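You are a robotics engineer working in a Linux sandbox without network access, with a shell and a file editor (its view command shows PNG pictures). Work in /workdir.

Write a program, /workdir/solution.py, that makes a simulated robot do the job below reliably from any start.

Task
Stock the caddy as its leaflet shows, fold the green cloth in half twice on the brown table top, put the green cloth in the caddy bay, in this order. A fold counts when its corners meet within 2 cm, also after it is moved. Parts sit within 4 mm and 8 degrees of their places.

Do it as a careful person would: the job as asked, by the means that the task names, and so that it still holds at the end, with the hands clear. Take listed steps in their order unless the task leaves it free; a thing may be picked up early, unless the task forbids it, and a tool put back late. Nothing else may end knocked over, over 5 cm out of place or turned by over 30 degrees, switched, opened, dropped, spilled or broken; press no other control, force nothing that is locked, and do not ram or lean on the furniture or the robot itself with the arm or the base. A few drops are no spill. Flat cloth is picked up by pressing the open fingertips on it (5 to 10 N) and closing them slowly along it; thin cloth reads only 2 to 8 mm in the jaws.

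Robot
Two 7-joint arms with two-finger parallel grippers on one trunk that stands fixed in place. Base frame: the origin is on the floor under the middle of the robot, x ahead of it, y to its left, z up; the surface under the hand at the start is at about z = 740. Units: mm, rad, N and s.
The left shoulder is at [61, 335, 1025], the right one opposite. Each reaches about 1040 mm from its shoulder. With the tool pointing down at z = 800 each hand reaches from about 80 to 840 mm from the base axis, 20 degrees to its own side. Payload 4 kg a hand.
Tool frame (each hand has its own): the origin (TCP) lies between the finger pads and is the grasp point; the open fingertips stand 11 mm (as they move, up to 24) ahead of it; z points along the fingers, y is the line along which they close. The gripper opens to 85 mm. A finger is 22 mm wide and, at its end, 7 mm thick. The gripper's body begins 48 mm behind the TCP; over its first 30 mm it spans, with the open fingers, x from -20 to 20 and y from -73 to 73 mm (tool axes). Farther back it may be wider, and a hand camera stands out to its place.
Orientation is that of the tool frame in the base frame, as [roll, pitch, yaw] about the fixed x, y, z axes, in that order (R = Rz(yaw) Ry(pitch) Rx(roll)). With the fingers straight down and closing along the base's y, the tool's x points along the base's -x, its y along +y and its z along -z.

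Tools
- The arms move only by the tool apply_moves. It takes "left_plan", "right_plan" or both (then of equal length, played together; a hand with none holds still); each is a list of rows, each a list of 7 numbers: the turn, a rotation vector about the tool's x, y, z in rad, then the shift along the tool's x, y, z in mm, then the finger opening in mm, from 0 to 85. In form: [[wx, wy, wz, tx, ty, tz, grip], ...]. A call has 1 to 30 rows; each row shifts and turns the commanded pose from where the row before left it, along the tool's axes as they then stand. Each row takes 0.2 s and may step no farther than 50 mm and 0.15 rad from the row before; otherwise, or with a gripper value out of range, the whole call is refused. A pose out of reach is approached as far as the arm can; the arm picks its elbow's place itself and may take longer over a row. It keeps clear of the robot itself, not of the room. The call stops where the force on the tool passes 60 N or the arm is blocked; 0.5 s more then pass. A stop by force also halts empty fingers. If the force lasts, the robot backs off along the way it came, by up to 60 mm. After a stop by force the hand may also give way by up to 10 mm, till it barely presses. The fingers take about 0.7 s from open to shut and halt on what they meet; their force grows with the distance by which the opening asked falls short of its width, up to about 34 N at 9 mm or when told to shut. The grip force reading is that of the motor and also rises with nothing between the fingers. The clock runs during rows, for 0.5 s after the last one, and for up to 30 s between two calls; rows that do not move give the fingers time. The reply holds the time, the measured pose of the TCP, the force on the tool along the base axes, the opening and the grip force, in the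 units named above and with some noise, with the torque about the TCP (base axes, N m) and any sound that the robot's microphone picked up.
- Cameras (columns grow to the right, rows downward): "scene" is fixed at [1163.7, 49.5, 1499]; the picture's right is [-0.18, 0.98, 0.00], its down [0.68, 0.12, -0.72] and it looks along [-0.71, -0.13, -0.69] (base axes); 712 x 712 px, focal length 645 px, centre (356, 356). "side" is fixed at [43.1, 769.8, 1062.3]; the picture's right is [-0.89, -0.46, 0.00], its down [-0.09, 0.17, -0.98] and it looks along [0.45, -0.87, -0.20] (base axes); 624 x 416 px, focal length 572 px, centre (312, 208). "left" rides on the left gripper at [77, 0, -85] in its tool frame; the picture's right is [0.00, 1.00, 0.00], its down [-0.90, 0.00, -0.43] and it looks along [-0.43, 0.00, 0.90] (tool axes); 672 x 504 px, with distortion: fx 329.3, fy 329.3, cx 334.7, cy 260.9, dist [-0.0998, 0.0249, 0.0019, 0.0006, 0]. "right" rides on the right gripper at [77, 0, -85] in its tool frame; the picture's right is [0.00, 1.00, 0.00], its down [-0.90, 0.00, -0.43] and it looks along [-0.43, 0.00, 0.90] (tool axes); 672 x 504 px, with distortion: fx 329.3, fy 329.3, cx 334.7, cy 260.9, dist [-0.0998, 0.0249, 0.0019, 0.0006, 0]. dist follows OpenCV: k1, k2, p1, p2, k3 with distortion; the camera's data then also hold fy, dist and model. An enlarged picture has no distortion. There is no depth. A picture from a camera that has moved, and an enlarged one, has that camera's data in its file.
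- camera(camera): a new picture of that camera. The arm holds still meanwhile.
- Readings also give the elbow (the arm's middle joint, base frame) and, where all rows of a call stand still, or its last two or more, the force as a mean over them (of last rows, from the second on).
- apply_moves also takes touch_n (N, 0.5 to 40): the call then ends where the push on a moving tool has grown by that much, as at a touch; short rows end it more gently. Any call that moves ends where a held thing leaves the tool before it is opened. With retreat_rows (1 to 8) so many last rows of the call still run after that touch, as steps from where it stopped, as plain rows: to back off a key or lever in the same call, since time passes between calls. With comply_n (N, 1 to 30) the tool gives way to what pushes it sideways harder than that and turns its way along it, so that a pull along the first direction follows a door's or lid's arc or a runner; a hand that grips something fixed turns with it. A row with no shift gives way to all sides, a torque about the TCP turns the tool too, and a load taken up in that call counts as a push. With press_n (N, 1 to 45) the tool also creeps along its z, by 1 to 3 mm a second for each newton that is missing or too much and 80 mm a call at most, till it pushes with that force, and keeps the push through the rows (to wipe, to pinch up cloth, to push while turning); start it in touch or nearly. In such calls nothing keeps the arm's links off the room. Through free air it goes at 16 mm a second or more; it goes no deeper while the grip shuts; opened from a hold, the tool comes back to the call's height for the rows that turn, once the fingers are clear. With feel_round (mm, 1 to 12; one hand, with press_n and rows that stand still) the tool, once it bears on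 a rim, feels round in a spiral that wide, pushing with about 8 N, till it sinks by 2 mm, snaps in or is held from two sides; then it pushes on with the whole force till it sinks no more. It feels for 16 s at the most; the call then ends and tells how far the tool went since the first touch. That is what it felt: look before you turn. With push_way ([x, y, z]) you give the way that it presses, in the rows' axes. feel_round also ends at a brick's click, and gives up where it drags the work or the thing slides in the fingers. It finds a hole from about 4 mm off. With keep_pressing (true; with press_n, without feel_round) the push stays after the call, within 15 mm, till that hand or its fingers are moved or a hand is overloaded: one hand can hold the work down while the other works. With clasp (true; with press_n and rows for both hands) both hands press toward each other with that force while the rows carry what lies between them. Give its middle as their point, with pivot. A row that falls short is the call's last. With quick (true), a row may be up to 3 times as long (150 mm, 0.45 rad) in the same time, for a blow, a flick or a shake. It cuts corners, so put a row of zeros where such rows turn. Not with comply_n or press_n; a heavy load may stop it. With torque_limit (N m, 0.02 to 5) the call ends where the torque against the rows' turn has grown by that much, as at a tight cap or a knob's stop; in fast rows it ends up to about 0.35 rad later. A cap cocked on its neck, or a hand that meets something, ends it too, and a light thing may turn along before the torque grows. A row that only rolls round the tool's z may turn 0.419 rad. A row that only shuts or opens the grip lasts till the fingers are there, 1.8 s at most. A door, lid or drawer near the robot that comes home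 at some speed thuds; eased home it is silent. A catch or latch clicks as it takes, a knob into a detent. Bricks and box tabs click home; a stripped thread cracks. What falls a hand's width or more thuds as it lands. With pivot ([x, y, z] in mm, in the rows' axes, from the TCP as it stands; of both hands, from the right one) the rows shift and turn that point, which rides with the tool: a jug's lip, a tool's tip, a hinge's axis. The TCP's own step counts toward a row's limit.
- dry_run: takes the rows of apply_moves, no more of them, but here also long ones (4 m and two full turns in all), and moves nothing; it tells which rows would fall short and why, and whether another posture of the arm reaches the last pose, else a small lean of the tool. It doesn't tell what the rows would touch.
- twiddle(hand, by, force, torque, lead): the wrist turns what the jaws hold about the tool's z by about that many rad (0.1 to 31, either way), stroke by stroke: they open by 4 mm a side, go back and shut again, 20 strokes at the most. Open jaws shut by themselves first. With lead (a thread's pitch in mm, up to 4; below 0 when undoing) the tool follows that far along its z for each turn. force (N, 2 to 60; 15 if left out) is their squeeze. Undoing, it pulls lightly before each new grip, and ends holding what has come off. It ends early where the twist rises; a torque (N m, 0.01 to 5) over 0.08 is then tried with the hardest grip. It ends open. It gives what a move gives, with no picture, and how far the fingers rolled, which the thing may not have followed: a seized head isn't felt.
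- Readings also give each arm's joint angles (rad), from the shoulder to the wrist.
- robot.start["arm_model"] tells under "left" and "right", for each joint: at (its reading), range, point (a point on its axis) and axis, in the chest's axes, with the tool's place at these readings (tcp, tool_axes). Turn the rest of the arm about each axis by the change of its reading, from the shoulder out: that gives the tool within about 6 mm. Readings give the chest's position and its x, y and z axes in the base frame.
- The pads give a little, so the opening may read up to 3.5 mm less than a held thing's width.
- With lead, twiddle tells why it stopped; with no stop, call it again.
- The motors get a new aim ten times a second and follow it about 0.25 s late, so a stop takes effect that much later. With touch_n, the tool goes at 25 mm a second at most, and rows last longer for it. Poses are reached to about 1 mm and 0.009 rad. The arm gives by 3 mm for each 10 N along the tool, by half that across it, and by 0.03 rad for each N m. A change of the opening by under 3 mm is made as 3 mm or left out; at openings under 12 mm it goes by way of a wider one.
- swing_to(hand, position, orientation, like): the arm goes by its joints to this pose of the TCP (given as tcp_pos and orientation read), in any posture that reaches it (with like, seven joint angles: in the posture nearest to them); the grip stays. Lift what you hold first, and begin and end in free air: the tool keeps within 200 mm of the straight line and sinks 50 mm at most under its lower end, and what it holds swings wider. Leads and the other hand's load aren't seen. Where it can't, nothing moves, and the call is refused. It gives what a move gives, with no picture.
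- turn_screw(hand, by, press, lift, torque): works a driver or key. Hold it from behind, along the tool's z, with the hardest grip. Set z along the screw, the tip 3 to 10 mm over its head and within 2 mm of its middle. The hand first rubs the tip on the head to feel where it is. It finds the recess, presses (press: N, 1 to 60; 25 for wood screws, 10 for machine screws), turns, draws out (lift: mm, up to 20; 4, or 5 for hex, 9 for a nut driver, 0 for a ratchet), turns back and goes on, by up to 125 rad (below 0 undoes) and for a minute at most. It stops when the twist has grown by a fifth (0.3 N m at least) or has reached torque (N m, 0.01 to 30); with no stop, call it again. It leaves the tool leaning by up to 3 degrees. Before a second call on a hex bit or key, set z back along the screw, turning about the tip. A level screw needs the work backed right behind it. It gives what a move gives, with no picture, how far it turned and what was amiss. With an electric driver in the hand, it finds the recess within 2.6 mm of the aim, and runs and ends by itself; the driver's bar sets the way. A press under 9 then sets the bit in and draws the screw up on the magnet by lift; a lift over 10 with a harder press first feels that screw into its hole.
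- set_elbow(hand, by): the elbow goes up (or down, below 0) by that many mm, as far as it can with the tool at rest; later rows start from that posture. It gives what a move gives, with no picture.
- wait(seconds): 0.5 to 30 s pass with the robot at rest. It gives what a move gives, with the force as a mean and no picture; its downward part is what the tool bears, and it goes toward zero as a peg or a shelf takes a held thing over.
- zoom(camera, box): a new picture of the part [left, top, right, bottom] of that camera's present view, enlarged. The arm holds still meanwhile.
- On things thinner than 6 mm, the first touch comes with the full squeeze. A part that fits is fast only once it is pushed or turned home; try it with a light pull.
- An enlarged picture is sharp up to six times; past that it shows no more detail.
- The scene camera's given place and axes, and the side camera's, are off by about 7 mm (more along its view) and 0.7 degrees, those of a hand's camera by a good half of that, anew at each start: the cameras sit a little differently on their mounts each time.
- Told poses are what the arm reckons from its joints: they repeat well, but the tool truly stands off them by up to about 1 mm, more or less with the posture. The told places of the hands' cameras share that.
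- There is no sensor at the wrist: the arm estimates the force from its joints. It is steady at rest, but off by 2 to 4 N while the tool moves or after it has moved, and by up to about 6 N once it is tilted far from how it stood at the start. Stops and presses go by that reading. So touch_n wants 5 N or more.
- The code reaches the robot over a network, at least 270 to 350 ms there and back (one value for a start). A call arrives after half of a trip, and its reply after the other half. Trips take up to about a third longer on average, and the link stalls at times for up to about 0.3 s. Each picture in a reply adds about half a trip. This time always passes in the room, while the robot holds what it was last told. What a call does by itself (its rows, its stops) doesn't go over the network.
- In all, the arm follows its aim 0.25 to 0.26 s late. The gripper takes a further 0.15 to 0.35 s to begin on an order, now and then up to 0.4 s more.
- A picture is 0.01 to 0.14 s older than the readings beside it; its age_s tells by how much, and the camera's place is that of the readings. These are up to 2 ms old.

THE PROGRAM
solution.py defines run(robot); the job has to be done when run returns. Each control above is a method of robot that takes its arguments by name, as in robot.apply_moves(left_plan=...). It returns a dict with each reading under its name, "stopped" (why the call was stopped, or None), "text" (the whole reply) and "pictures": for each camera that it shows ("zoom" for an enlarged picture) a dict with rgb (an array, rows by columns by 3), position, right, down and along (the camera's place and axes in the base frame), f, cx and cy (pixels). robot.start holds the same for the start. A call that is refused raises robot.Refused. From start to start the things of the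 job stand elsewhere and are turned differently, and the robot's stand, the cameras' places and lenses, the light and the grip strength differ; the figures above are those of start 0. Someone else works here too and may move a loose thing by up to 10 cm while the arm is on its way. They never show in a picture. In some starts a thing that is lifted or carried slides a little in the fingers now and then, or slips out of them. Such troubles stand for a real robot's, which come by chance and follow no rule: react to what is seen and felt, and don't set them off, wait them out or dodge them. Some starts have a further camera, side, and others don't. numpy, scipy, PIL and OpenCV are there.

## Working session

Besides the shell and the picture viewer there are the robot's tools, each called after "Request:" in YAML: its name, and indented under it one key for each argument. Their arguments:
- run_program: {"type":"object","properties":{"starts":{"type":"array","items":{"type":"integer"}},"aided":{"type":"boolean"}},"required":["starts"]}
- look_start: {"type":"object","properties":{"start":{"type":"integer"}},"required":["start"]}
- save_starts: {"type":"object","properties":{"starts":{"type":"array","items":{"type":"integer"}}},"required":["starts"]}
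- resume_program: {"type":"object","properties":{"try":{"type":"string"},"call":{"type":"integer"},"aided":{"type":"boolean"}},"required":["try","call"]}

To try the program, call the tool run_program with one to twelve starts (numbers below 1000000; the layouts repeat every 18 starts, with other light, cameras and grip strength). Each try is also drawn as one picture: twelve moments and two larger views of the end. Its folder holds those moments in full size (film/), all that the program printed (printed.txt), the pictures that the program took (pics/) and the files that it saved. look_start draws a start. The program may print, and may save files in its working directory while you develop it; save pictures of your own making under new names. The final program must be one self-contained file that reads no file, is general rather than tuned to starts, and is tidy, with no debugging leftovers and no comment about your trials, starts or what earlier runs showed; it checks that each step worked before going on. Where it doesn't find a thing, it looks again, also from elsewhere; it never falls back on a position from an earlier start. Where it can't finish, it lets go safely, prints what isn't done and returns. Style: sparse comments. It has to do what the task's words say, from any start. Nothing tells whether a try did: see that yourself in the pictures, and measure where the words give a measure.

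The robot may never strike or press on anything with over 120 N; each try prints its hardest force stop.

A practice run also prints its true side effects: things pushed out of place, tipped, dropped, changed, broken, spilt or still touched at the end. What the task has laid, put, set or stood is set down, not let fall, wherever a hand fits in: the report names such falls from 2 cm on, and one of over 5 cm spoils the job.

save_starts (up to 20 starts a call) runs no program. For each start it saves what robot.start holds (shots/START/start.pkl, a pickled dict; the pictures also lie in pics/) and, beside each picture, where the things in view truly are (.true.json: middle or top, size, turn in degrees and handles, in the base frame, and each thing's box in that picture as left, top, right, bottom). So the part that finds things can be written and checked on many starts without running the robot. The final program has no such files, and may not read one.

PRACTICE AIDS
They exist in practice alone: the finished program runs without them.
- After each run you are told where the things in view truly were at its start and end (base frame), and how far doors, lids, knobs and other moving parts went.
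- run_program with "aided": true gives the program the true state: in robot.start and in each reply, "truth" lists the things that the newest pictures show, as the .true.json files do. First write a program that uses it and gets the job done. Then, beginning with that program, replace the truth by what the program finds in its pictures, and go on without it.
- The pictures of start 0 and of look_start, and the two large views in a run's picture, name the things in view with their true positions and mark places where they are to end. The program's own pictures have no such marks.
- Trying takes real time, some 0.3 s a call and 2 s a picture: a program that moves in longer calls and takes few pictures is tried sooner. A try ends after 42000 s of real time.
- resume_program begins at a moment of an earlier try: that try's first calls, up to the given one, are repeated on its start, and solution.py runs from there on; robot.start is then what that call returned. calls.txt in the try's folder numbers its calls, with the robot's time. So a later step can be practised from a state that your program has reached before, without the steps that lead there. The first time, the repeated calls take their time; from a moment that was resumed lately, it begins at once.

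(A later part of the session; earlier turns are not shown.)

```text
truly, at the end (base frame, mm): blue caddy middle [586.0, -272.0, 773.0], turned 98.0 degrees; filler tub middle [720.0, -313.0, 767.0], turned 44.0 degrees; roller sleeve middle [711.0, -249.0, 800.0], turned 164.0 degrees; stain bottle middle [704.0, -193.0, 779.0], turned 2.0 degrees; green cloth middle [555.0, -285.0, 751.0], its own corners [[619.0, -186.0, 750.0], [613.0, -195.0, 752.0], [618.0, -190.0, 747.0], [612.0, -191.0, 748.0]], 28% lying open; brown table top top [730.0, 275.0, 740.0], turned -90.0 degrees; caddy bay top [551.0, -276.0, 746.0], turned 98.0 degrees; white mailer right front ear middle [455.0, 510.0, 741.0], turned to -0.0 degrees (shut 90.0, open 0.0); white mailer front wall middle [454.0, 620.0, 741.0], turned to 0.0 degrees (shut 90.0, open 0.0); white mailer right wall top middle [540.0, 469.0, 741.0], turned to 0.0 degrees (shut 90.0, open 0.0); white mailer right outer wall middle [540.0, 502.0, 741.0], turned to -0.0 degrees (shut 90.0, open 0.0); white mailer right inner wall middle [540.0, 437.0, 741.0], turned to 0.0 degrees (shut 90.0, open 0.0); white mailer middle [540.0, 620.0, 741.0], turned -90.0 degrees; white mailer right back ear middle [624.0, 510.0, 741.0], turned to 0.0 degrees (shut 90.0, open 0.0); white mailer left front ear middle [455.0, 730.0, 741.0], turned to -0.0 degrees (shut 90.0, open 0.0); white mailer left outer wall middle [540.0, 738.0, 741.0], turned to -0.0 degrees (shut 90.0, open 0.0)
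truly, parts that move: white mailer right inner wall turns from 90 (shut) to 0 (open) degrees: 0 at the start, 0 to 0 on the way, 0 at the end; white mailer right wall top turns from 90 (shut) to 0 (open) degrees: 0 at the start, 0 to 0 on the way, 0 at the end; white mailer right outer wall turns from 90 (shut) to 0 (open) degrees: -0 at the start, -0 to -0 on the way, -0 at the end; white mailer right front ear turns from 90 (shut) to 0 (open) degrees: -0 at the start, -0 to -0 on the way, -0 at the end; white mailer front wall turns from 90 (shut) to 0 (open) degrees: 0 at the start, 0 to 0 on the way, 0 at the end; white mailer right back ear turns from 90 (shut) to 0 (open) degrees: 0 at the start, 0 to 0 on the way, 0 at the end; white mailer left front ear turns from 90 (shut) to 0 (open) degrees: -0 at the start, -0 to -0 on the way, -0 at the end; white mailer back wall turns from 90 (shut) to 0 (open) degrees: -0 at the start, -0 to -0 on the way, -0 at the end

start 238: the program ran to its end; ended at 312 s after 143 calls; force stops 0; side effects: none; picture: runs/030_start238/film.png
truly, at the start (base frame, mm): blue caddy middle [513.0, -364.0, 773.0], turned -91.0 degrees; filler tub middle [706.0, -125.0, 761.0], turned 80.0 degrees; roller sleeve middle [653.0, -205.0, 778.0], turned -27.0 degrees; stain bottle middle [496.0, -170.0, 773.0], turned 81.0 degrees; green cloth middle [586.0, 98.0, 741.0], its own corners [[415.0, -83.0, 741.0], [719.0, -98.0, 741.0], [746.0, 266.0, 741.0], [441.0, 281.0, 741.0]], 100% lying open; brown table top top [680.0, 175.0, 740.0], turned -90.0 degrees; caddy bay top [548.0, -364.0, 746.0], turned -91.0 degrees; white mailer right inner wall middle [490.0, 337.0, 741.0], turned to 0.0 degrees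 (shut 90.0, open 0.0); white mailer right wall top middle [490.0, 369.0, 741.0], turned to 0.0 degrees (shut 90.0, open 0.0); white mailer right outer wall middle [490.0, 402.0, 741.0], turned to -0.0 degrees (shut 90.0, open 0.0); white mailer right back ear middle [575.0, 410.0, 741.0], turned to 0.0 degrees (shut 90.0, open 0.0); leaflet middle [877.0, -108.0, 873.0], turned -96.0 degrees; white mailer right front ear middle [405.0, 410.0, 741.0], turned to -0.0 degrees (shut 90.0, open 0.0); white mailer right lid wing middle [661.0, 422.0, 741.0], turned to 0.0 degrees (shut 90.0, open 0.0)
truly, at the end (base frame, mm): blue caddy middle [513.0, -364.0, 773.0], turned -91.0 degrees; filler tub middle [387.0, -302.0, 767.0], turned -92.0 degrees; roller sleeve middle [385.0, -367.0, 800.0], turned -162.0 degrees; stain bottle middle [384.0, -424.0, 779.0], turned 154.0 degrees; green cloth middle [560.0, -371.0, 755.0], its own corners [[630.0, -289.0, 749.0], [622.0, -291.0, 752.0], [631.0, -288.0, 747.0], [625.0, -288.0, 749.0]], 24% lying open; brown table top top [680.0, 175.0, 740.0], turned -90.0 degrees; caddy bay top [548.0, -364.0, 746.0], turned -91.0 degrees; white mailer front wall middle [404.0, 520.0, 741.0], turned to 0.0 degrees (shut 90.0, open 0.0); white mailer right front ear middle [405.0, 410.0, 741.0], turned to -0.0 degrees (shut 90.0, open 0.0); white mailer middle [490.0, 520.0, 741.0], turned -90.0 degrees; white mailer right outer wall middle [490.0, 402.0, 741.0], turned to -0.0 degrees (shut 90.0, open 0.0); white mailer left front ear middle [405.0, 630.0, 741.0], turned to -0.0 degrees (shut 90.0, open 0.0); white mailer right wall top middle [490.0, 369.0, 741.0], turned to 0.0 degrees (shut 90.0, open 0.0); white mailer right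 inner wall middle [490.0, 337.0, 741.0], turned to 0.0 degrees (shut 90.0, open 0.0); white mailer left outer wall middle [490.0, 638.0, 741.0], turned to -0.0 degrees (shut 90.0, open 0.0); white mailer back wall middle [576.0, 520.0, 741.0], turned to -0.0 degrees (shut 90.0, open 0.0)
truly, parts that move: white mailer right inner wall turns from 90 (shut) to 0 (open) degrees: 0 at the start, 0 to 0 on the way, 0 at the end; white mailer right wall top turns from 90 (shut) to 0 (open) degrees: 0 at the start, 0 to 0 on the way, 0 at the end; white mailer right outer wall turns from 90 (shut) to 0 (open) degrees: -0 at the start, -0 to -0 on the way, -0 at the end; white mailer right back ear turns from 90 (shut) to 0 (open) degrees: 0 at the start, 0 to 0 on the way, 0 at the end; white mailer right front ear turns from 90 (shut) to 0 (open) degrees: -0 at the start, -0 to -0 on the way, -0 at the end; white mailer right lid wing turns from 90 (shut) to 0 (open) degrees: 0 at the start, 0 to 0 on the way, 0 at the end; white mailer front wall turns from 90 (shut) to 0 (open) degrees: 0 at the start, 0 to 0 on the way, 0 at the end; white mailer left front ear turns from 90 (shut) to 0 (open) degrees: -0 at the start, -0 to -0 on the way, -0 at the end

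start 239: the program ran to its end; ended at 294 s after 139 calls; force stops 0; side effects: none; picture: runs/030_start239/film.png
truly, at the start (base frame, mm): blue caddy middle [610.0, -221.0, 773.0], turned -94.0 degrees; filler tub middle [632.0, -48.0, 761.0], turned -83.0 degrees; roller sleeve middle [514.0, -35.0, 778.0], turned -174.0 degrees; stain bottle middle [711.0, -20.0, 773.0], turned -94.0 degrees; green cloth middle [572.0, 241.0, 741.0], its own corners [[412.0, 51.0, 741.0], [717.0, 53.0, 741.0], [723.0, 418.0, 741.0], [418.0, 415.0, 741.0]], 100% lying open; brown table top top [730.0, 325.0, 740.0], turned -90.0 degrees; caddy bay top [645.0, -223.0, 746.0], turned -94.0 degrees; white mailer right inner wall middle [540.0, 487.0, 741.0], turned to 0.0 degrees (shut 90.0, open 0.0); white mailer right wall top middle [540.0, 519.0, 741.0], turned to 0.0 degrees (shut 90.0, open 0.0); white mailer right outer wall middle [540.0, 552.0, 741.0], turned to -0.0 degrees (shut 90.0, open 0.0); white mailer right front ear middle [455.0, 560.0, 741.0], turned to -0.0 degrees (shut 90.0, open 0.0)
truly, at the end (base frame, mm): blue caddy middle [610.0, -221.0, 773.0], turned -94.0 degrees; filler tub middle [488.0, -153.0, 767.0], turned -94.0 degrees; roller sleeve middle [482.0, -219.0, 800.0], turned 174.0 degrees; stain bottle middle [479.0, -275.0, 779.0], turned -61.0 degrees; green cloth middle [660.0, -238.0, 756.0], its own corners [[730.0, -149.0, 750.0], [720.0, -153.0, 752.0], [731.0, -156.0, 747.0], [726.0, -157.0, 748.0]], 24% lying open; brown table top top [730.0, 325.0, 740.0], turned -90.0 degrees; caddy bay top [645.0, -223.0, 746.0], turned -94.0 degrees; white mailer right front ear middle [455.0, 560.0, 741.0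], turned to -0.0 degrees (shut 90.0, open 0.0); white mailer right inner wall middle [540.0, 487.0, 741.0], turned to 0.0 degrees (shut 90.0, open 0.0); white mailer right wall top middle [540.0, 519.0, 741.0], turned to 0.0 degrees (shut 90.0, open 0.0); white mailer right outer wall middle [540.0, 552.0, 741.0], turned to -0.0 degrees (shut 90.0, open 0.0); white mailer front wall middle [454.0, 670.0, 741.0], turned to 0.0 degrees (shut 90.0, open 0.0); white mailer middle [540.0, 670.0, 741.0], turned -90.0 degrees; white mailer right back ear middle [624.0, 560.0, 741.0], turned to 0.0 degrees (shut 90.0, open 0.0); white mailer left front ear middle [455.0, 780.0, 741.0], turned to -0.0 degrees (shut 90.0, open 0.0); white mailer back wall middle [626.0, 670.0, 741.0], turned to -0.0 degrees (shut 90.0, open 0.0)
truly, parts that move: white mailer right inner wall turns from 90 (shut) to 0 (open) degrees: 0 at the start, 0 to 0 on the way, 0 at the end; white mailer right wall top turns from 90 (shut) to 0 (open) degrees: 0 at the start, 0 to 0 on the way, 0 at the end; white mailer right outer wall turns from 90 (shut) to 0 (open) degrees: -0 at the start, -0 to -0 on the way, -0 at the end; white mailer right front ear turns from 90 (shut) to 0 (open) degrees: -0 at the start, -0 to -0 on the way, -0 at the end; white mailer front wall turns from 90 (shut) to 0 (open) degrees: 0 at the start, 0 to 0 on the way, 0 at the end; white mailer right back ear turns from 90 (shut) to 0 (open) degrees: 0 at the start, 0 to 0 on the way, 0 at the end; white mailer left front ear turns from 90 (shut) to 0 (open) degrees: -0 at the start, -0 to -0 on the way, -0 at the end; white mailer back wall turns from 90 (shut) to 0 (open) degrees: -0 at the start, -0 to -0 on the way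, -0 at the end

start 246: the program ran to its end; ended at 297 s after 139 calls; force stops 0; side effects: none; picture: runs/030_start246/film.png
truly, at the start (base frame, mm): blue caddy middle [587.0, -319.0, 773.0], turned -94.0 degrees; filler tub middle [425.0, -130.0, 761.0], turned 13.0 degrees; roller sleeve middle [685.0, -116.0, 778.0], turned 152.0 degrees; stain bottle middle [605.0, -159.0, 773.0], turned -123.0 degrees; green cloth middle [539.0, 150.0, 741.0], its own corners [[426.0, -71.0, 741.0], [722.0, 0.0, 741.0], [646.0, 356.0, 741.0], [349.0, 286.0, 741.0]], 100% lying open; brown table top top [680.0, 225.0, 740.0], turned -90.0 degrees; caddy bay top [622.0, -321.0, 746.0], turned -94.0 degrees
truly, at the end (base frame, mm): blue caddy middle [587.0, -319.0, 773.0], turned -94.0 degrees; filler tub middle [464.0, -251.0, 767.0], turned -43.0 degrees; roller sleeve middle [459.0, -316.0, 800.0], turned 135.0 degrees; stain bottle middle [455.0, -373.0, 779.0], turned -50.0 degrees; green cloth middle [627.0, -328.0, 755.0], its own corners [[708.0, -252.0, 747.0], [702.0, -257.0, 752.0], [698.0, -249.0, 747.0], [695.0, -251.0, 749.0]], 24% lying open; brown table top top [680.0, 225.0, 740.0], turned -90.0 degrees; caddy bay top [622.0, -321.0, 746.0], turned -94.0 degrees; white mailer right front ear middle [405.0, 460.0, 741.0], turned to -0.0 degrees (shut 90.0, open 0.0); white mailer front wall middle [404.0, 570.0, 741.0], turned to 0.0 degrees (shut 90.0, open 0.0); white mailer right outer wall middle [490.0, 452.0, 741.0], turned to -0.0 degrees (shut 90.0, open 0.0); white mailer right wall top middle [490.0, 419.0, 741.0], turned to 0.0 degrees (shut 90.0, open 0.0); white mailer middle [490.0, 570.0, 741.0], turned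 -90.0 degrees; white mailer right inner wall middle [490.0, 387.0, 741.0], turned to 0.0 degrees (shut 90.0, open 0.0); white mailer right back ear middle [574.0, 460.0, 741.0], turned to 0.0 degrees (shut 90.0, open 0.0); white mailer left front ear middle [405.0, 680.0, 741.0], turned to -0.0 degrees (shut 90.0, open 0.0); white mailer back wall middle [576.0, 570.0, 741.0], turned to -0.0 degrees (shut 90.0, open 0.0)
truly, parts that move: white mailer right front ear turns from 90 (shut) to 0 (open) degrees: -0 at the start, -0 to -0 on the way, -0 at the end; white mailer front wall turns from 90 (shut) to 0 (open) degrees: 0 at the start, 0 to 0 on the way, 0 at the end; white mailer right outer wall turns from 90 (shut) to 0 (open) degrees: -0 at the start, -0 to -0 on the way, -0 at the end; white mailer right wall top turns from 90 (shut) to 0 (open) degrees: 0 at the start, 0 to 0 on the way, 0 at the end; white mailer right inner wall turns from 90 (shut) to 0 (open) degrees: 0 at the start, 0 to 0 on the way, 0 at the end; white mailer right back ear turns from 90 (shut) to 0 (open) degrees: 0 at the start, 0 to 0 on the way, 0 at the end; white mailer left front ear turns from 90 (shut) to 0 (open) degrees: -0 at the start, -0 to -0 on the way, -0 at the end; white mailer back wall turns from 90 (shut) to 0 (open) degrees: -0 at the start, -0 to -0 on the way, -0 at the end

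start 247: the program ran to its end; ended at 286 s after 139 calls; force stops 0; side effects: none; picture: runs/030_start247/film.png
truly, at the start (base frame, mm): blue caddy middle [600.0, -366.0, 773.0], turned -93.0 degrees; filler tub middle [566.0, -213.0, 761.0], turned -97.0 degrees; roller sleeve middle [642.0, -174.0, 778.0], turned 138.0 degrees; stain bottle middle [476.0, -199.0, 773.0], turned 135.0 degrees; green cloth middle [586.0, 109.0, 741.0], its own corners [[454.0, -102.0, 741.0], [756.0, -57.0, 741.0], [711.0, 305.0, 741.0], [409.0, 260.0, 741.0]], 100% lying open; brown table top top [730.0, 175.0, 740.0], turned -90.0 degrees; caddy bay top [635.0, -368.0, 746.0], turned -93.0 degrees
truly, at the end (base frame, mm): blue caddy middle [600.0, -366.0, 773.0], turned -93.0 degrees; filler tub middle [476.0, -300.0, 767.0], turned -167.0 degrees; roller sleeve middle [472.0, -365.0, 800.0], turned 120.0 degrees; stain bottle middle [471.0, -422.0, 779.0], turned -155.0 degrees; green cloth middle [643.0, -376.0, 755.0], its own corners [[720.0, -296.0, 749.0], [710.0, -302.0, 753.0], [717.0, -294.0, 747.0], [713.0, -295.0, 749.0]], 24% lying open; brown table top top [730.0, 175.0, 740.0], turned -90.0 degrees; caddy bay top [635.0, -368.0, 746.0], turned -93.0 degrees; white mailer front wall middle [454.0, 520.0, 741.0], turned to 0.0 degrees (shut 90.0, open 0.0); white mailer right front ear middle [455.0, 410.0, 741.0], turned to -0.0 degrees (shut 90.0, open 0.0); white mailer middle [540.0, 520.0, 741.0], turned -90.0 degrees; white mailer left front ear middle [455.0, 630.0, 741.0], turned to -0.0 degrees (shut 90.0, open 0.0); white mailer right outer wall middle [540.0, 402.0, 741.0], turned to -0.0 degrees (shut 90.0, open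 0.0); white mailer right wall top middle [540.0, 369.0, 741.0], turned to 0.0 degrees (shut 90.0, open 0.0); white mailer right inner wall middle [540.0, 337.0, 741.0], turned to 0.0 degrees (shut 90.0, open 0.0); white mailer left outer wall middle [540.0, 638.0, 741.0], turned to -0.0 degrees (shut 90.0, open 0.0); white mailer back wall middle [626.0, 520.0, 741.0], turned to -0.0 degrees (shut 90.0, open 0.0)
truly, parts that move: white mailer front wall turns from 90 (shut) to 0 (open) degrees: 0 at the start, 0 to 0 on the way, 0 at the end; white mailer right front ear turns from 90 (shut) to 0 (open) degrees: -0 at the start, -0 to -0 on the way, -0 at the end; white mailer left front ear turns from 90 (shut) to 0 (open) degrees: -0 at the start, -0 to -0 on the way, -0 at the end; white mailer right outer wall turns from 90 (shut) to 0 (open) degrees: -0 at the start, -0 to -0 on the way, -0 at the end; white mailer right wall top turns from 90 (shut) to 0 (open) degrees: 0 at the start, 0 to 0 on the way, 0 at the end; white mailer right inner wall turns from 90 (shut) to 0 (open) degrees: 0 at the start, 0 to 0 on the way, 0 at the end; white mailer left outer wall turns from 90 (shut) to 0 (open) degrees: -0 at the start, -0 to -0 on the way, -0 at the end; white mailer left wall top turns from 90 (shut) to 0 (open) degrees: 0 at the start, 0 to 0 on the way, 0 at the end

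start 248: the program ran to its end; ended at 298 s after 139 calls; force stops 0; side effects: none; picture: runs/030_start248/film.png
truly, at the start (base frame, mm): blue caddy middle [668.0, -265.0, 773.0], turned -90.0 degrees; filler tub middle [498.0, -110.0, 761.0], turned -163.0 degrees; roller sleeve middle [829.0, -106.0, 778.0], turned -6.0 degrees; stain bottle middle [622.0, -122.0, 773.0], turned 12.0 degrees; green cloth middle [609.0, 202.0, 741.0], its own corners [[465.0, 0.0, 741.0], [769.0, 27.0, 741.0], [745.0, 391.0, 741.0], [441.0, 364.0, 741.0]], 100% lying open; brown table top top [780.0, 275.0, 740.0], turned -90.0 degrees; caddy bay top [703.0, -266.0, 746.0], turned -90.0 degrees; white mailer right inner wall middle [590.0, 437.0, 741.0], turned to 0.0 degrees (shut 90.0, open 0.0); white mailer right wall top middle [590.0, 469.0, 741.0], turned to 0.0 degrees (shut 90.0, open 0.0); white mailer right front ear middle [505.0, 510.0, 741.0], turned to -0.0 degrees (shut 90.0, open 0.0); white mailer right outer wall middle [590.0, 502.0, 741.0], turned to -0.0 degrees (shut 90.0, open 0.0); white mailer right back ear middle [674.0, 510.0, 741.0], turned to 0.0 degrees (shut 90.0, open 0.0)
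truly, at the end (base frame, mm): blue caddy middle [668.0, -265.0, 773.0], turned -90.0 degrees; filler tub middle [542.0, -205.0, 767.0], turned 114.0 degrees; roller sleeve middle [540.0, -271.0, 800.0], turned -21.0 degrees; stain bottle middle [539.0, -327.0, 779.0], turned 27.0 degrees; green cloth middle [714.0, -273.0, 756.0], its own corners [[782.0, -184.0, 750.0], [774.0, -192.0, 752.0], [782.0, -188.0, 747.0], [777.0, -188.0, 748.0]], 24% lying open; brown table top top [780.0, 275.0, 740.0], turned -90.0 degrees; caddy bay top [703.0, -266.0, 746.0], turned -90.0 degrees; white mailer right front ear middle [505.0, 510.0, 741.0], turned to -0.0 degrees (shut 90.0, open 0.0); white mailer front wall middle [504.0, 620.0, 741.0], turned to 0.0 degrees (shut 90.0, open 0.0); white mailer right wall top middle [590.0, 469.0, 741.0], turned to 0.0 degrees (shut 90.0, open 0.0); white mailer right outer wall middle [590.0, 502.0, 741.0], turned to -0.0 degrees (shut 90.0, open 0.0); white mailer right inner wall middle [590.0, 437.0, 741.0], turned to 0.0 degrees (shut 90.0, open 0.0); white mailer middle [590.0, 620.0, 741.0], turned -90.0 degrees; white mailer left front ear middle [505.0, 730.0, 741.0], turned to -0.0 degrees (shut 90.0, open 0.0); white mailer right back ear middle [674.0, 510.0, 741.0], turned to 0.0 degrees (shut 90.0, open 0.0); white mailer back wall middle [676.0, 620.0, 741.0], turned to -0.0 degrees (shut 90.0, open 0.0)
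truly, parts that move: white mailer right inner wall turns from 90 (shut) to 0 (open) degrees: 0 at the start, 0 to 0 on the way, 0 at the end; white mailer right wall top turns from 90 (shut) to 0 (open) degrees: 0 at the start, 0 to 0 on the way, 0 at the end; white mailer right front ear turns from 90 (shut) to 0 (open) degrees: -0 at the start, -0 to -0 on the way, -0 at the end; white mailer right outer wall turns from 90 (shut) to 0 (open) degrees: -0 at the start, -0 to -0 on the way, -0 at the end; white mailer right back ear turns from 90 (shut) to 0 (open) degrees: 0 at the start, 0 to 0 on the way, 0 at the end; white mailer front wall turns from 90 (shut) to 0 (open) degrees: 0 at the start, 0 to 0 on the way, 0 at the end; white mailer left front ear turns from 90 (shut) to 0 (open) degrees: -0 at the start, -0 to -0 on the way, -0 at the end; white mailer back wall turns from 90 (shut) to 0 (open) degrees: -0 at the start, -0 to -0 on the way, -0 at the end

start 249: the program ran to its end; ended at 300 s after 139 calls; force stops 0; side effects: none; picture: runs/030_start249/film.png
truly, at the start (base frame, mm): blue caddy middle [571.0, -253.0, 773.0], turned 90.0 degrees; filler tub middle [468.0, -81.0, 761.0], turned -104.0 degrees; roller sleeve middle [541.0, -69.0, 778.0], turned 39.0 degrees; stain bottle middle [703.0, -9.0, 774.0], turned -43.0 degrees; green cloth middle [593.0, 180.0, 741.0], its own corners [[430.0, -8.0, 741.0], [734.0, -10.0, 741.0], [745.0, 354.0, 741.0], [442.0, 357.0, 741.0]], 100% lying open; brown table top top [680.0, 275.0, 740.0], turned -90.0 degrees; caddy bay top [536.0, -253.0, 746.0], turned 90.0 degrees; white mailer right inner wall middle [490.0, 437.0, 741.0], turned to 0.0 degrees (shut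 90.0, open 0.0); white mailer right wall top middle [490.0, 469.0, 741.0], turned to 0.0 degrees (shut 90.0, open 0.0)
truly, at the end (base frame, mm): blue caddy middle [571.0, -253.0, 773.0], turned 90.0 degrees; filler tub middle [698.0, -313.0, 767.0], turned 1.0 degrees; roller sleeve middle [698.0, -247.0, 800.0], turned 166.0 degrees; stain bottle middle [698.0, -192.0, 779.0], turned -135.0 degrees; green cloth middle [547.0, -264.0, 757.0], its own corners [[604.0, -172.0, 750.0], [601.0, -183.0, 753.0], [613.0, -176.0, 747.0], [609.0, -177.0, 749.0]], 24% lying open; brown table top top [680.0, 275.0, 740.0], turned -90.0 degrees; caddy bay top [536.0, -253.0, 746.0], turned 90.0 degrees; white mailer right front ear middle [405.0, 510.0, 741.0], turned to -0.0 degrees (shut 90.0, open 0.0); white mailer right wall top middle [490.0, 469.0, 741.0], turned to 0.0 degrees (shut 90.0, open 0.0); white mailer right outer wall middle [490.0, 502.0, 741.0], turned to -0.0 degrees (shut 90.0, open 0.0); white mailer right inner wall middle [490.0, 437.0, 741.0], turned to 0.0 degrees (shut 90.0, open 0.0); white mailer front wall middle [404.0, 620.0, 741.0], turned to 0.0 degrees (shut 90.0, open 0.0); white mailer middle [490.0, 620.0, 741.0], turned -90.0 degrees; white mailer right back ear middle [574.0, 510.0, 741.0], turned to 0.0 degrees (shut 90.0, open 0.0); white mailer back wall middle [576.0, 620.0, 741.0], turned to -0.0 degrees (shut 90.0, open 0.0); white mailer left front ear middle [405.0, 730.0, 741.0], turned to -0.0 degrees (shut 90.0, open 0.0)
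truly, parts that move: white mailer right inner wall turns from 90 (shut) to 0 (open) degrees: 0 at the start, 0 to 0 on the way, 0 at the end; white mailer right wall top turns from 90 (shut) to 0 (open) degrees: 0 at the start, 0 to 0 on the way, 0 at the end; white mailer right front ear turns from 90 (shut) to 0 (open) degrees: -0 at the start, -0 to -0 on the way, -0 at the end; white mailer right outer wall turns from 90 (shut) to 0 (open) degrees: -0 at the start, -0 to -0 on the way, -0 at the end; white mailer front wall turns from 90 (shut) to 0 (open) degrees: 0 at the start, 0 to 0 on the way, 0 at the end; white mailer right back ear turns from 90 (shut) to 0 (open) degrees: 0 at the start, 0 to 0 on the way, 0 at the end; white mailer back wall turns from 90 (shut) to 0 (open) degrees: -0 at the start, -0 to -0 on the way, -0 at the end; white mailer left front ear turns from 90 (shut) to 0 (open) degrees: -0 at the start, -0 to -0 on the way, -0 at the end

start 250: the program ran to its end; ended at 318 s after 153 calls; force stops 0; side effects: none; picture: runs/030_start250/film.png
truly, at the start (base frame, mm): blue caddy middle [568.0, -298.0, 773.0], turned -94.0 degrees; filler tub middle [510.0, -130.0, 761.0], turned 78.0 degrees; roller sleeve middle [750.0, -70.0, 778.0], turned -169.0 degrees; stain bottle middle [730.0, -134.0, 773.0], turned -177.0 degrees; green cloth middle [586.0, 166.0, 741.0], its own corners [[452.0, -43.0, 741.0], [754.0, -1.0, 741.0], [712.0, 361.0, 741.0], [411.0, 318.0, 741.0]], 100% lying open; brown table top top [730.0, 225.0, 740.0], turned -90.0 degrees; caddy bay top [603.0, -301.0, 746.0], turned -94.0 degrees; white mailer right inner wall middle [540.0, 387.0, 741.0], turned to 0.0 degrees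 (shut 90.0, open 0.0); white mailer right wall top middle [540.0, 419.0, 741.0], turned to 0.0 degrees (shut 90.0, open 0.0); white mailer right outer wall middle [540.0, 452.0, 741.0], turned to -0.0 degrees (shut 90.0, open 0.0)
truly, at the end (base frame, mm): blue caddy middle [567.0, -299.0, 773.0], turned -94.0 degrees; filler tub middle [444.0, -231.0, 767.0], turned 5.0 degrees; roller sleeve middle [439.0, -296.0, 800.0], turned -172.0 degrees; stain bottle middle [437.0, -354.0, 779.0], turned 104.0 degrees; green cloth middle [604.0, -306.0, 751.0], its own corners [[695.0, -231.0, 749.0], [682.0, -235.0, 752.0], [686.0, -228.0, 747.0], [681.0, -228.0, 749.0]], 28% lying open; brown table top top [730.0, 225.0, 740.0], turned -90.0 degrees; caddy bay top [602.0, -301.0, 746.0], turned -94.0 degrees; white mailer right front ear middle [455.0, 460.0, 741.0], turned to -0.0 degrees (shut 90.0, open 0.0); white mailer front wall middle [454.0, 570.0, 741.0], turned to 0.0 degrees (shut 90.0, open 0.0); white mailer right outer wall middle [540.0, 452.0, 741.0], turned to -0.0 degrees (shut 90.0, open 0.0); white mailer right wall top middle [540.0, 419.0, 741.0], turned to 0.0 degrees (shut 90.0, open 0.0); white mailer middle [540.0, 570.0, 741.0], turned -90.0 degrees; white mailer right inner wall middle [540.0, 387.0, 741.0], turned to 0.0 degrees (shut 90.0, open 0.0); white mailer left front ear middle [455.0, 680.0, 741.0], turned to -0.0 degrees (shut 90.0, open 0.0); white mailer right back ear middle [624.0, 460.0, 741.0], turned to 0.0 degrees (shut 90.0, open 0.0); white mailer back wall middle [626.0, 570.0, 741.0], turned to -0.0 degrees (shut 90.0, open 0.0)
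truly, parts that move: white mailer right inner wall turns from 90 (shut) to 0 (open) degrees: 0 at the start, 0 to 0 on the way, 0 at the end; white mailer right wall top turns from 90 (shut) to 0 (open) degrees: 0 at the start, 0 to 0 on the way, 0 at the end; white mailer right outer wall turns from 90 (shut) to 0 (open) degrees: -0 at the start, -0 to -0 on the way, -0 at the end; white mailer right front ear turns from 90 (shut) to 0 (open) degrees: -0 at the start, -0 to -0 on the way, -0 at the end; white mailer front wall turns from 90 (shut) to 0 (open) degrees: 0 at the start, 0 to 0 on the way, 0 at the end; white mailer left front ear turns from 90 (shut) to 0 (open) degrees: -0 at the start, -0 to -0 on the way, -0 at the end; white mailer right back ear turns from 90 (shut) to 0 (open) degrees: 0 at the start, 0 to 0 on the way, 0 at the end; white mailer back wall turns from 90 (shut) to 0 (open) degrees: -0 at the start, -0 to -0 on the way, -0 at the end

start 251: the program ran to its end; ended at 423 s after 181 calls; force stops 0; side effects: none; picture: runs/030_start251/film.png
truly, at the start (base frame, mm): blue caddy middle [545.0, -367.0, 773.0], turned -89.0 degrees; filler tub middle [631.0, -197.0, 761.0], turned 122.0 degrees; roller sleeve middle [479.0, -162.0, 778.0], turned -133.0 degrees; stain bottle middle [405.0, -229.0, 773.0], turned -40.0 degrees; green cloth middle [557.0, 68.0, 741.0], its own corners [[380.0, -107.0, 741.0], [684.0, -132.0, 741.0], [722.0, 231.0, 741.0], [418.0, 255.0, 741.0]], 100% lying open; brown table top top [680.0, 175.0, 740.0], turned -90.0 degrees; caddy bay top [580.0, -367.0, 746.0], turned -89.0 degrees
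truly, at the end (base frame, mm): blue caddy middle [546.0, -365.0, 773.0], turned -90.0 degrees; filler tub middle [418.0, -307.0, 767.0], turned 85.0 degrees; roller sleeve middle [419.0, -371.0, 800.0], turned -162.0 degrees; stain bottle middle [419.0, -428.0, 779.0], turned 64.0 degrees; green cloth middle [591.0, -373.0, 755.0], its own corners [[663.0, -286.0, 750.0], [654.0, -293.0, 752.0], [661.0, -287.0, 747.0], [655.0, -287.0, 748.0]], 25% lying open; brown table top top [680.0, 175.0, 740.0], turned -90.0 degrees; caddy bay top [581.0, -365.0, 746.0], turned -90.0 degrees; white mailer front wall middle [404.0, 520.0, 741.0], turned to 0.0 degrees (shut 90.0, open 0.0); white mailer right front ear middle [405.0, 410.0, 741.0], turned to -0.0 degrees (shut 90.0, open 0.0); white mailer middle [490.0, 520.0, 741.0], turned -90.0 degrees; white mailer right outer wall middle [490.0, 402.0, 741.0], turned to -0.0 degrees (shut 90.0, open 0.0); white mailer left front ear middle [405.0, 630.0, 741.0], turned to -0.0 degrees (shut 90.0, open 0.0); white mailer right wall top middle [490.0, 369.0, 741.0], turned to 0.0 degrees (shut 90.0, open 0.0); white mailer right inner wall middle [490.0, 337.0, 741.0], turned to 0.0 degrees (shut 90.0, open 0.0); white mailer left outer wall middle [490.0, 638.0, 741.0], turned to -0.0 degrees (shut 90.0, open 0.0); white mailer back wall middle [576.0, 520.0, 741.0], turned to -0.0 degrees (shut 90.0, open 0.0)
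truly, parts that move: white mailer front wall turns from 90 (shut) to 0 (open) degrees: 0 at the start, 0 to 0 on the way, 0 at the end; white mailer right front ear turns from 90 (shut) to 0 (open) degrees: -0 at the start, -0 to -0 on the way, -0 at the end; white mailer right outer wall turns from 90 (shut) to 0 (open) degrees: -0 at the start, -0 to -0 on the way, -0 at the end; white mailer left front ear turns from 90 (shut) to 0 (open) degrees: -0 at the start, -0 to -0 on the way, -0 at the end; white mailer right wall top turns from 90 (shut) to 0 (open) degrees: 0 at the start, 0 to 0 on the way, 0 at the end; white mailer right inner wall turns from 90 (shut) to 0 (open) degrees: 0 at the start, 0 to 0 on the way, 0 at the end; white mailer left outer wall turns from 90 (shut) to 0 (open) degrees: -0 at the start, -0 to -0 on the way, -0 at the end; white mailer back wall turns from 90 (shut) to 0 (open) degrees: -0 at the start, -0 to -0 on the way, -0 at the end
```

```bash
cd /workdir; ls; ls dev src; cat src/g_fold.py
```

```text
__pycache__
dev
pics
runs
shots
solution.py
src
start0
dev:
a.png
ab.py
b.png
build.sh
bx.sh
data.py
e1.py
e2.py
e3.py
e4.py
e5.py
e6.py
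e7.py
final.sh
g_fold_017.py
g_fold_020.py
g_fold_021.py
g_fold_022.py
geo.py
kin.py
left.png
lg.py
lib0.py
libx.py
mkstate.py
mont.py
pm.py
pm2.py
pool.py
right.png
scene0.png
scene1.png
shim.py
state.py
t1.py
t10.py
t11.py
t12.py
t13.py
t14.py
t15.py
t16.py
t17.py
t18.py
t19.py
t2.py
t20.py
t21.py
t22.py
t23.py
t24.py
t25.py
t26.py
t27.py
t28.py
t29.py
t3.py
t30.py
t31.py
t32.py
t33.py
t34.py
t35.py
t36.py
t37.py
t38.py
t4.py
t5.py
t6.py
t7.py
t8.py
t9.py
tab.py
x1.py
x10.py
x11.py
x2.py
x3.py
x4.py
x5.py
x6.py
x7.py
x8.py
x9.py

src:
a_head.py
b_view.py
c_caddy.py
d_parts.py
d_sheet.py
e_arm.py
f_stock.py
g_fold.py
h_main.py


# ---------------------------------------------------------------- folding

def edgewise(turn, pitch, skew, roll=0):
    """Axes of a hand that points along `turn` and down by `pitch`, with one finger over the other."""
    return (rotation(turn * Z) @ rotation(pitch * Y) @ rotation(-roll * X) @ rotation(skew * Z)
            @ rotation(-np.pi / 2 * Y) @ attitude(-np.pi / 2))


class Folding:
    """Folds the cloth with its free edges toward the table's front edge, where a finger gets under all layers.

    `away` and `left` are the table's axes; `origin` lies on the front edge, in line with the caddy's left side."""
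    SLANT, INSET = 0.17, 50

    def __init__(self, rig, stocking):
        self.rig, self.stocking = rig, stocking
        self.origin, self.away, self.left, self.turn = None, X, Y, 0.0
        self.place, self.two_layers = None, None

    def point(self, away, left, z):
        return at(self.origin + away * self.away + left * self.left, z)

    def own(self, points):
        return (points - self.origin) @ rotation(self.turn * Z)

    def note_edge(self, point, normal):
        self.away, self.left, self.turn = normal, np.cross(Z, normal), angle_of(normal)
        corners = [self.stocking.caddy.point(*np.multiply(Caddy.HALF, s), 0) for s in product((-1, 1), repeat=2)]
        self.origin = at(point, 0) + self.left * max((corner - point) @ self.left for corner in corners)

    def find(self, height):
        """Brings the left camera over the cloth and gives its picture."""
        arm = self.rig.left
        places = [at((600, y), TABLE) for y in (150, 400, -100)]
        if self.place is None:
            self.place = spot_cloth(self.rig.fixed_views())
        if arm.grip < 85:
            arm.go(dict(grip=85))
        for _ in range(6):
            place = places[0] if self.place is None else self.place
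            view = arm.look_at(place, self.turn + np.pi, height)
            self.place = spot_cloth([view])
            if self.place is None:
                places.append(places.pop(0))
            elif dist(self.place, place) < 45:
                return view
        raise Failed('the cloth was not found')

    def survey(self):
        """Pictures of the flat cloth from three sides set the left camera's mount. Gives a Sheet and the corners."""
        arm, view = self.rig.left, self.find(470)
        sheet = Sheet(view, self.place)
        views = [arm.look_at(sheet.centre, sheet.turn() + k * np.pi / 2, 470) for k in (1, 3)]
        corners = calibrate_on_cloth([sheet] + [Sheet(v, self.place) for v in views], arm.mount)
        if corners is not None and AIDED(self.rig): note('cloth', (corners - true_corners(self.rig))[:, :2].ravel(), arm.mount * [1, 1, 1, 57, 57, 57])  #dev
        edge = front_edge([view, *views], self.place)
        if corners is None or edge is None:
            raise Mishap("the flat cloth and the table's edge could not be measured")
        self.note_edge(*edge)
        return Sheet(view, self.place), corners

    def measure(self, layers):
        """The folded cloth's outline and corners, once it is seen to have the size that so many layers make."""
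        for height in (320, 360, 420):
            sheet = Sheet(self.find(height), self.place, TABLE + 4)
            corners = sheet.corners(self.turn)
            note('seen', layers, sheet.area, self.own(corners)[:, :2].ravel())  #dev
            if np.isfinite(corners).all() and 0.85 < sheet.area * layers / CLOTH.prod() < 1.25:
                return sheet, corners
        raise Failed(f'the cloth does not lie in {layers} even layers')

    def retried(self, step, tries=4):
        """Runs a step that takes hold of the cloth; after a mishap it lets go and begins it again."""
        for left_over in reversed(range(tries)):
            try:
                return step(left_over)
            except Mishap as mishap:
                note('MISHAP', mishap); self.rig.fixed_views()  #dev
                if not left_over:
                    raise
                self.rig.withdraw()

    def pinch(self, arms, opening, force, still=None):
        """Presses the open fingertips on the cloth and closes them along it; the finger toward `still` stays put."""
        self.rig.play({arm: [[0] * 6 + [opening]] * 3 for arm in arms}, press_n=force)
        widths = [*np.linspace(opening, 12, int((opening - 12) / 6) + 2), 0]
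        plans = {}
        for arm in arms:
            side = 0 if still is None else np.sign(arm.axes[:, 1] @ still)
            plans[arm] = [[0, 0, 0, 0, side * (a - b) / 2, tip_reach(a) - tip_reach(b) - 0.01, b]
                          for a, b in zip(widths, widths[1:])] + [[0] * 7] * 3
        self.rig.play(plans, press_n=force)
        for a in arms: note('pinch', a.name, a.position, 'F', a.read('contact_force'), 'w', a.width, a.read('finger_force'))  #dev
        self.rig.play({arm: [[0, 0, 0, 0, 0, -force, 0]] for arm in arms})

    def check_held(self, arms):
        if min(arm.width for arm in arms) < 1.2:
            raise Mishap('the cloth is not in the jaws')

    def take_middle(self, _):
        """Both hands pinch the middle line. Gives their poses for laying it down, and where the strip will lie."""
        rig, left, right = self.rig, self.rig.left, self.rig.right
        sheet, corners = self.survey()
        across, sides = unit(corners[2:].mean(0) - corners[:2].mean(0)), {left: 1, right: -1}
        middle = corners.mean(0)
        grips = {arm: sheet.edge(middle, s * across) - 32 * s * across for arm, s in sides.items()}
        crease, half = self.point(137, 250 - 137 * self.SLANT, 0), dist(*grips.values()) / 2
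        turn = self.turn - self.SLANT
        inward, along = heading(turn), heading(turn + np.pi / 2)
        out = next((out for out in np.arange(0, 0.6, 0.1) if right.reaches(at(grips[right], 800), -np.pi / 2, -out * across)
                    and right.reaches(at(crease - half * along, 800), -np.pi / 2, 0.25 * inward - out * along)), 0.6)
        outs = {left: 0, right: out}
        note('plan', out, crease)  #dev
        for arm in sides:
            lean = -outs[arm] * across
            arm.fly(arm.pulled_in(at(grips[arm], 860) + 100 * lean, lean), angle_of(-across), lean, grip=40)
        if not all(sheet.unmoved(arm.look(), grips[arm], 170) for arm in sides):
            raise Mishap('the cloth is not where it was')
        rig.go({arm: [dict(tip=at(grips[arm], z + 11 * outs[arm])) for z in (770, 745)] for arm in sides})
        self.pinch(sides, 40, 7)
        self.check_held(sides)
        rig.go({arm: [dict(by=28 * Z)] for arm in sides}, step=25)
        self.check_held(sides)
        path = ((215, 900), (215, 890), (170, 868), (135, 852), (66, 793), (0, 744))
        return {arm: [dict(tip=at(crease - short * inward + s * (half - 11 * outs[arm]) * along, z), yaw=turn - np.pi / 2,
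                           lean=0.25 * inward - outs[arm] * along) for short, z in path]
                for arm, s in sides.items()}, crease - 76 * inward

    def first_fold(self):
        """Lifts the middle line till the halves hang together, and lays them down, drawing away from the robot."""
        rig = self.rig
        rig.right.park()
        paths, self.place = self.retried(self.take_middle)
        rig.go(paths, step=20)
        rig.go({arm: [dict(grip=25)] for arm in paths})
        inward = heading(self.turn - self.SLANT)
        rig.go({arm: [dict(by=35 * Z + 12 * inward), dict(by=60 * Z - 25 * inward)] for arm in paths}, step=35)
        gaps(rig, 'fold1')  #dev
        rig.right.park()
        self.measure(2)

    def bring_out(self, layers, inset, slant, least, most):
        """Slides the folded cloth till its near edge stands out over the table's by `least` to `most`.

        That is measured `inset` from its left end or, if below 0, from its right. Gives the outline, corners and point."""
        arm = self.rig.left
        for _ in range(6):
            sheet, corners = self.measure(layers)
            askew = wrap(sheet.turn() - self.turn + slant, np.pi / 2)
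            turn = self.turn - slant + askew
            inward, along = heading(turn), heading(turn + np.pi / 2)
            point = sheet.edge(corners[3 if inset > 0 else 0] + 40 * inward - inset * along, -inward)
            overhang = -self.own(point)[0]
            note('  overhang', round(overhang, 1), round(askew, 2))  #dev
            if least < overhang < most and abs(askew) < 0.13:
                return sheet, corners, point
            lever = max(46, overhang + 20) * inward - np.sign(inset) * 41 * along
            shift = (overhang - (least + most) / 2) * self.away
            arm.fly(at(point + lever, 830), turn + np.pi, grip=85)
            arm.go(dict(tip=at(point + lever, 760)), dict(tip=at(point + lever, TABLE + layers + 0.5)), step=20)
            self.rig.play({arm: [[0] * 6 + [85]] * 3}, press_n=5)
            note('  slide', shift, 'z', arm.position[2], arm.read('contact_force'))  #dev
            end = at(point + shift + rotation(-askew * Z) @ lever, arm.position[2])
            arm.go(dict(to=end, yaw=turn - askew + np.pi), step=6, turn=0.03, rest=2, press_n=5)
            note('  slid', arm.position - end, arm.read('contact_force'))  #dev
            self.rig.play({arm: [[0, 0, 0, 0, 0, -8, 85]]})
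            arm.go(dict(by=60 * Z), step=20)
            gaps(self.rig, 'pushed')  #dev
            self.place = self.place + shift
        raise Failed("the cloth could not be slid over the table's edge")

    def clamp(self, sheet, point, turn, skew):
        """The right hand scoops up the edge that stands out at this point and shuts on it. Gives the fingertips' place."""
        arm, side = self.rig.right, self.own(point)[1]
        axes = edgewise(turn, 0.45, skew)
        tip = self.point(-1.5 - 11 * abs(axes[:, 0] @ self.away), side, 745.5)

        def lower_finger(back, z, pitch, grip):
            up = rotation(turn * Z) @ rotation(pitch * Y) @ Z
            return dict(tip=at(tip - back * self.away, z) + grip / 2 * up, axes=edgewise(turn, pitch, skew), grip=grip)

        arm.fly(arm.pulled_in(at(tip - 30 * self.away, CRUISE + 30)), turn - np.pi / 2, grip=85)
        if not sheet.unmoved(arm.look(), point, 110):
            raise Mishap('the cloth is not where it was')
        arm.go(lower_finger(50, 765, 0.85, 85), lower_finger(43, 704, 0.58, 85))
        arm.go(lower_finger(8, 704, 0.45, 85), step=12)
        arm.look()  #dev
        # The finger keeps off the table's lip until it has risen past it.
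        arm.go(lower_finger(7, 714, 0.45, 85), lower_finger(3, 720, 0.45, 85),
               *[lower_finger(2, 743 - 0.45 * max(grip - 30, 0), 0.45, grip) for grip in range(78, 11, -6)],
               dict(tip=tip, grip=0), rest=5)
        note('  jaws', arm.width, arm.read('finger_force'), arm.read('contact_force'), arm.position + 24 * arm.axes[:, 2] - tip, AIDED(self.rig) and self.own(true_corners(self.rig))[:, :2].ravel(), self.own(tip))  #dev
        gaps(self.rig, 'clamped'); arm.look()  #dev
        self.check_held([arm])
        return tip

    def take_end(self, _):
        """The right hand clamps the strip's two right corners, the left pinches that end. Gives their way across."""
        left, right, inset = self.rig.left, self.rig.right, 41
        sheet, corners, point = self.bring_out(2, -24, self.SLANT, 12, 38)
        across, middle = unit(corners[3] - corners[0]), (corners[0] + corners[3]) / 2
        inward = np.cross(across, Z)
        turn, skew = angle_of(inward), -0.42 if corners[3][1] < 230 else -0.55
        held = sheet.edge(sheet.edge(corners[0] + 60 * across + 20 * inward, inward) - VAR['far'] * inward + 100 * across, -across) + inset * across
        start = held - (inset + 21) / 2 * across
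        left.fly(at(start + 40 * inward + 240 * across, 930), turn + np.pi, grip=inset + 21)
        tip = self.clamp(sheet, point, turn, skew)
        self.two_layers = min(right.width, 2.8)
        left.go(dict(to=at(start, 830)), dict(tip=at(start, 749), lean=-0.04 * across))
        self.pinch([left], inset + 21, 10, across)
        left.look()  #dev
        self.check_held([left, right])
        self.place = corners[3] + 76 * inward - 91 * across
        paths = {left: [], right: []}
        for share, z, lean, roll in ((0.05, 27, -0.05, 0.25), (0.225, 82, 0, 0.9), (0.425, 118, 0, 1.5), (0.575, 118, 0.24, 2),
                                     (0.8, 75, 0.48, 2.6), (0.96, 27, 0.6, 3), (1, 14, 0.6, np.pi)):
            # The top layers settle a little toward the robot, and the pinched end a little short.
            shifts = [share * ((2 * (middle - p) @ across + extra) * across + 5 * inward) for p, extra in ((held, VAR['extra']), (tip, -5))]
            paths[left].append(dict(tip=at(held + shifts[0], 743 + z), lean=lean * across))
            paths[right].append(dict(tip=at(tip + shifts[1], 745 + 1.12 * z),
                                     axes=edgewise(turn, 0.45 + 0.2 * np.sin(roll), skew, roll)))
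        return paths, turn

    def second_fold(self):
        """Turns the strip's right end over onto its left end."""
        rig, left, right = self.rig, self.rig.left, self.rig.right
        paths, turn = self.retried(self.take_end)
        across = heading(turn + np.pi / 2)
        rig.go(paths, step=20)
        gaps(rig, 'down')  #dev
        left.go(dict(grip=20))
        left.go(dict(by=35 * across + 15 * Z), dict(by=10 * across + 100 * Z), step=15)
        right.go(dict(grip=16, by=2 * Z), rest=2)
        right.go(dict(by=-38 * right.axes[:, 2]), step=10)
        gaps(rig, 'fold2'); right.look()  #dev
        up = self.point(-10, 70 - self.origin[1], 880)
        right.go(dict(by=60 * Z), *[dict(tip=up, axes=edgewise(turn, 1.35 - 0.17 * k, 0, 0.7 * k)) for k in (3, 2, 1, 0)])
        right.park()
        self.measure(4)

    def take_pile(self, left_over):
        """The right hand clamps all four layers near the corners. Gives the fingertips' place and the hand's skew."""
        arm, more = self.rig.right, 3 * (3 - left_over)
        sheet, _, point = self.bring_out(4, self.INSET, 0, 21 + more, 31 + more)
        self.rig.left.park()
        skew = np.arcsin(max(point[1] - 170, self.stocking.caddy.bay[0] - 620, 0) / 334)
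        tip = self.clamp(sheet, point, self.turn, skew)
        if left_over and not 1.3 < arm.width - self.two_layers < 5:
            raise Mishap('the four layers are not flat in the jaws')
        return tip, skew

    def stow(self):
        """Lets the pile hang from its free edges, turns it along the bay, and draws it in over the right wall."""
        rig, arm, length = self.rig, self.rig.right, 127
        tip, skew = self.retried(self.take_pile)
        side = self.own(tip)[1]

        def hold(tip, tilt, turn):
            return dict(tip=tip, axes=edgewise(turn, np.pi / 2 - tilt, skew))

        def over_bay(left, z, tilt, share):
            caddy = self.stocking.caddy
            along = wrap(caddy.pose[2], np.pi)
            return hold(caddy.bay + rotation(along * Z) @ [share * (81 - self.INSET), left, z], tilt, along - np.pi / 2)

        arm.go(*[hold(self.point(0.9 * length * (1 - np.cos(a)), side, 746 + (length + 5) * np.sin(a)),
                      min(1.65 - a, 1.1), self.turn) for a in np.linspace(0.2, 1.5, 6)], step=20)
        start, entry = self.point(0.85 * length, side, 961), over_bay(170, 215, 0.1, 0.3)
        arm.go(hold(start + 0.1 * (entry['tip'] - start), 0.1, self.turn), step=20, rest=3)
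        gaps(rig, 'hung')  #dev
        arm.go(entry, step=25, turn=0.1, rest=3)
        arm.go(over_bay(-122, 215, 0.1, 0.3), step=25, rest=3)
        self.check_held([arm])
        view = arm.look()
        if not self.stocking.refit([view]):
            self.stocking.refit([view], spot_caddy([view]))
        gaps(rig, 'over'); peek(rig, self.stocking.caddy.bay + 100 * Z, 190)  #dev
        arm.go(*[over_bay(*p) for p in ((-122, 215, 0.1, 0.3), (-122, 160, 0.1, 0.3), (-90, 125, 0.25, 0.5), (-50, 95, 0.45, 0.7),
                                        (0, 63, 0.55, 0.9), (45, 32, 0.55, 1), (length - 88, 14, 0.55, 1))], step=15)
        gaps(rig, 'laid'); note('  force', arm.read('contact_force')); peek(rig, self.stocking.caddy.bay + 100 * Z, 190)  #dev
        arm.go(dict(grip=22), rest=2)
        arm.go(dict(by=-35 * arm.axes[:, 2]), dict(by=10 * Y + 70 * Z), step=12)
        gaps(rig, 'bay')  #dev
        arm.go(dict(grip=85))
        self.check_stowed()

    def check_stowed(self):
        caddy = self.stocking.caddy
        sheet = Sheet(self.rig.right.look_at(caddy.bay, np.pi, 320), caddy.bay, Caddy.FLOOR + 8)
        own = caddy.own(sheet.points) - caddy.own(caddy.bay)
        inside = (abs(own[:, :2]) < np.add([(Caddy.BAY[1] - Caddy.BAY[0]) / 2, Caddy.BAY[2]], 5)).all(1).mean()
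        note('inbay', sheet.area, round(inside, 3), own.min(0), own.max(0))  #dev
        if inside < 0.95 or not 0.7 < 4 * sheet.area / CLOTH.prod() < 1.25:
            raise Failed('the cloth does not lie neatly in the bay')
```

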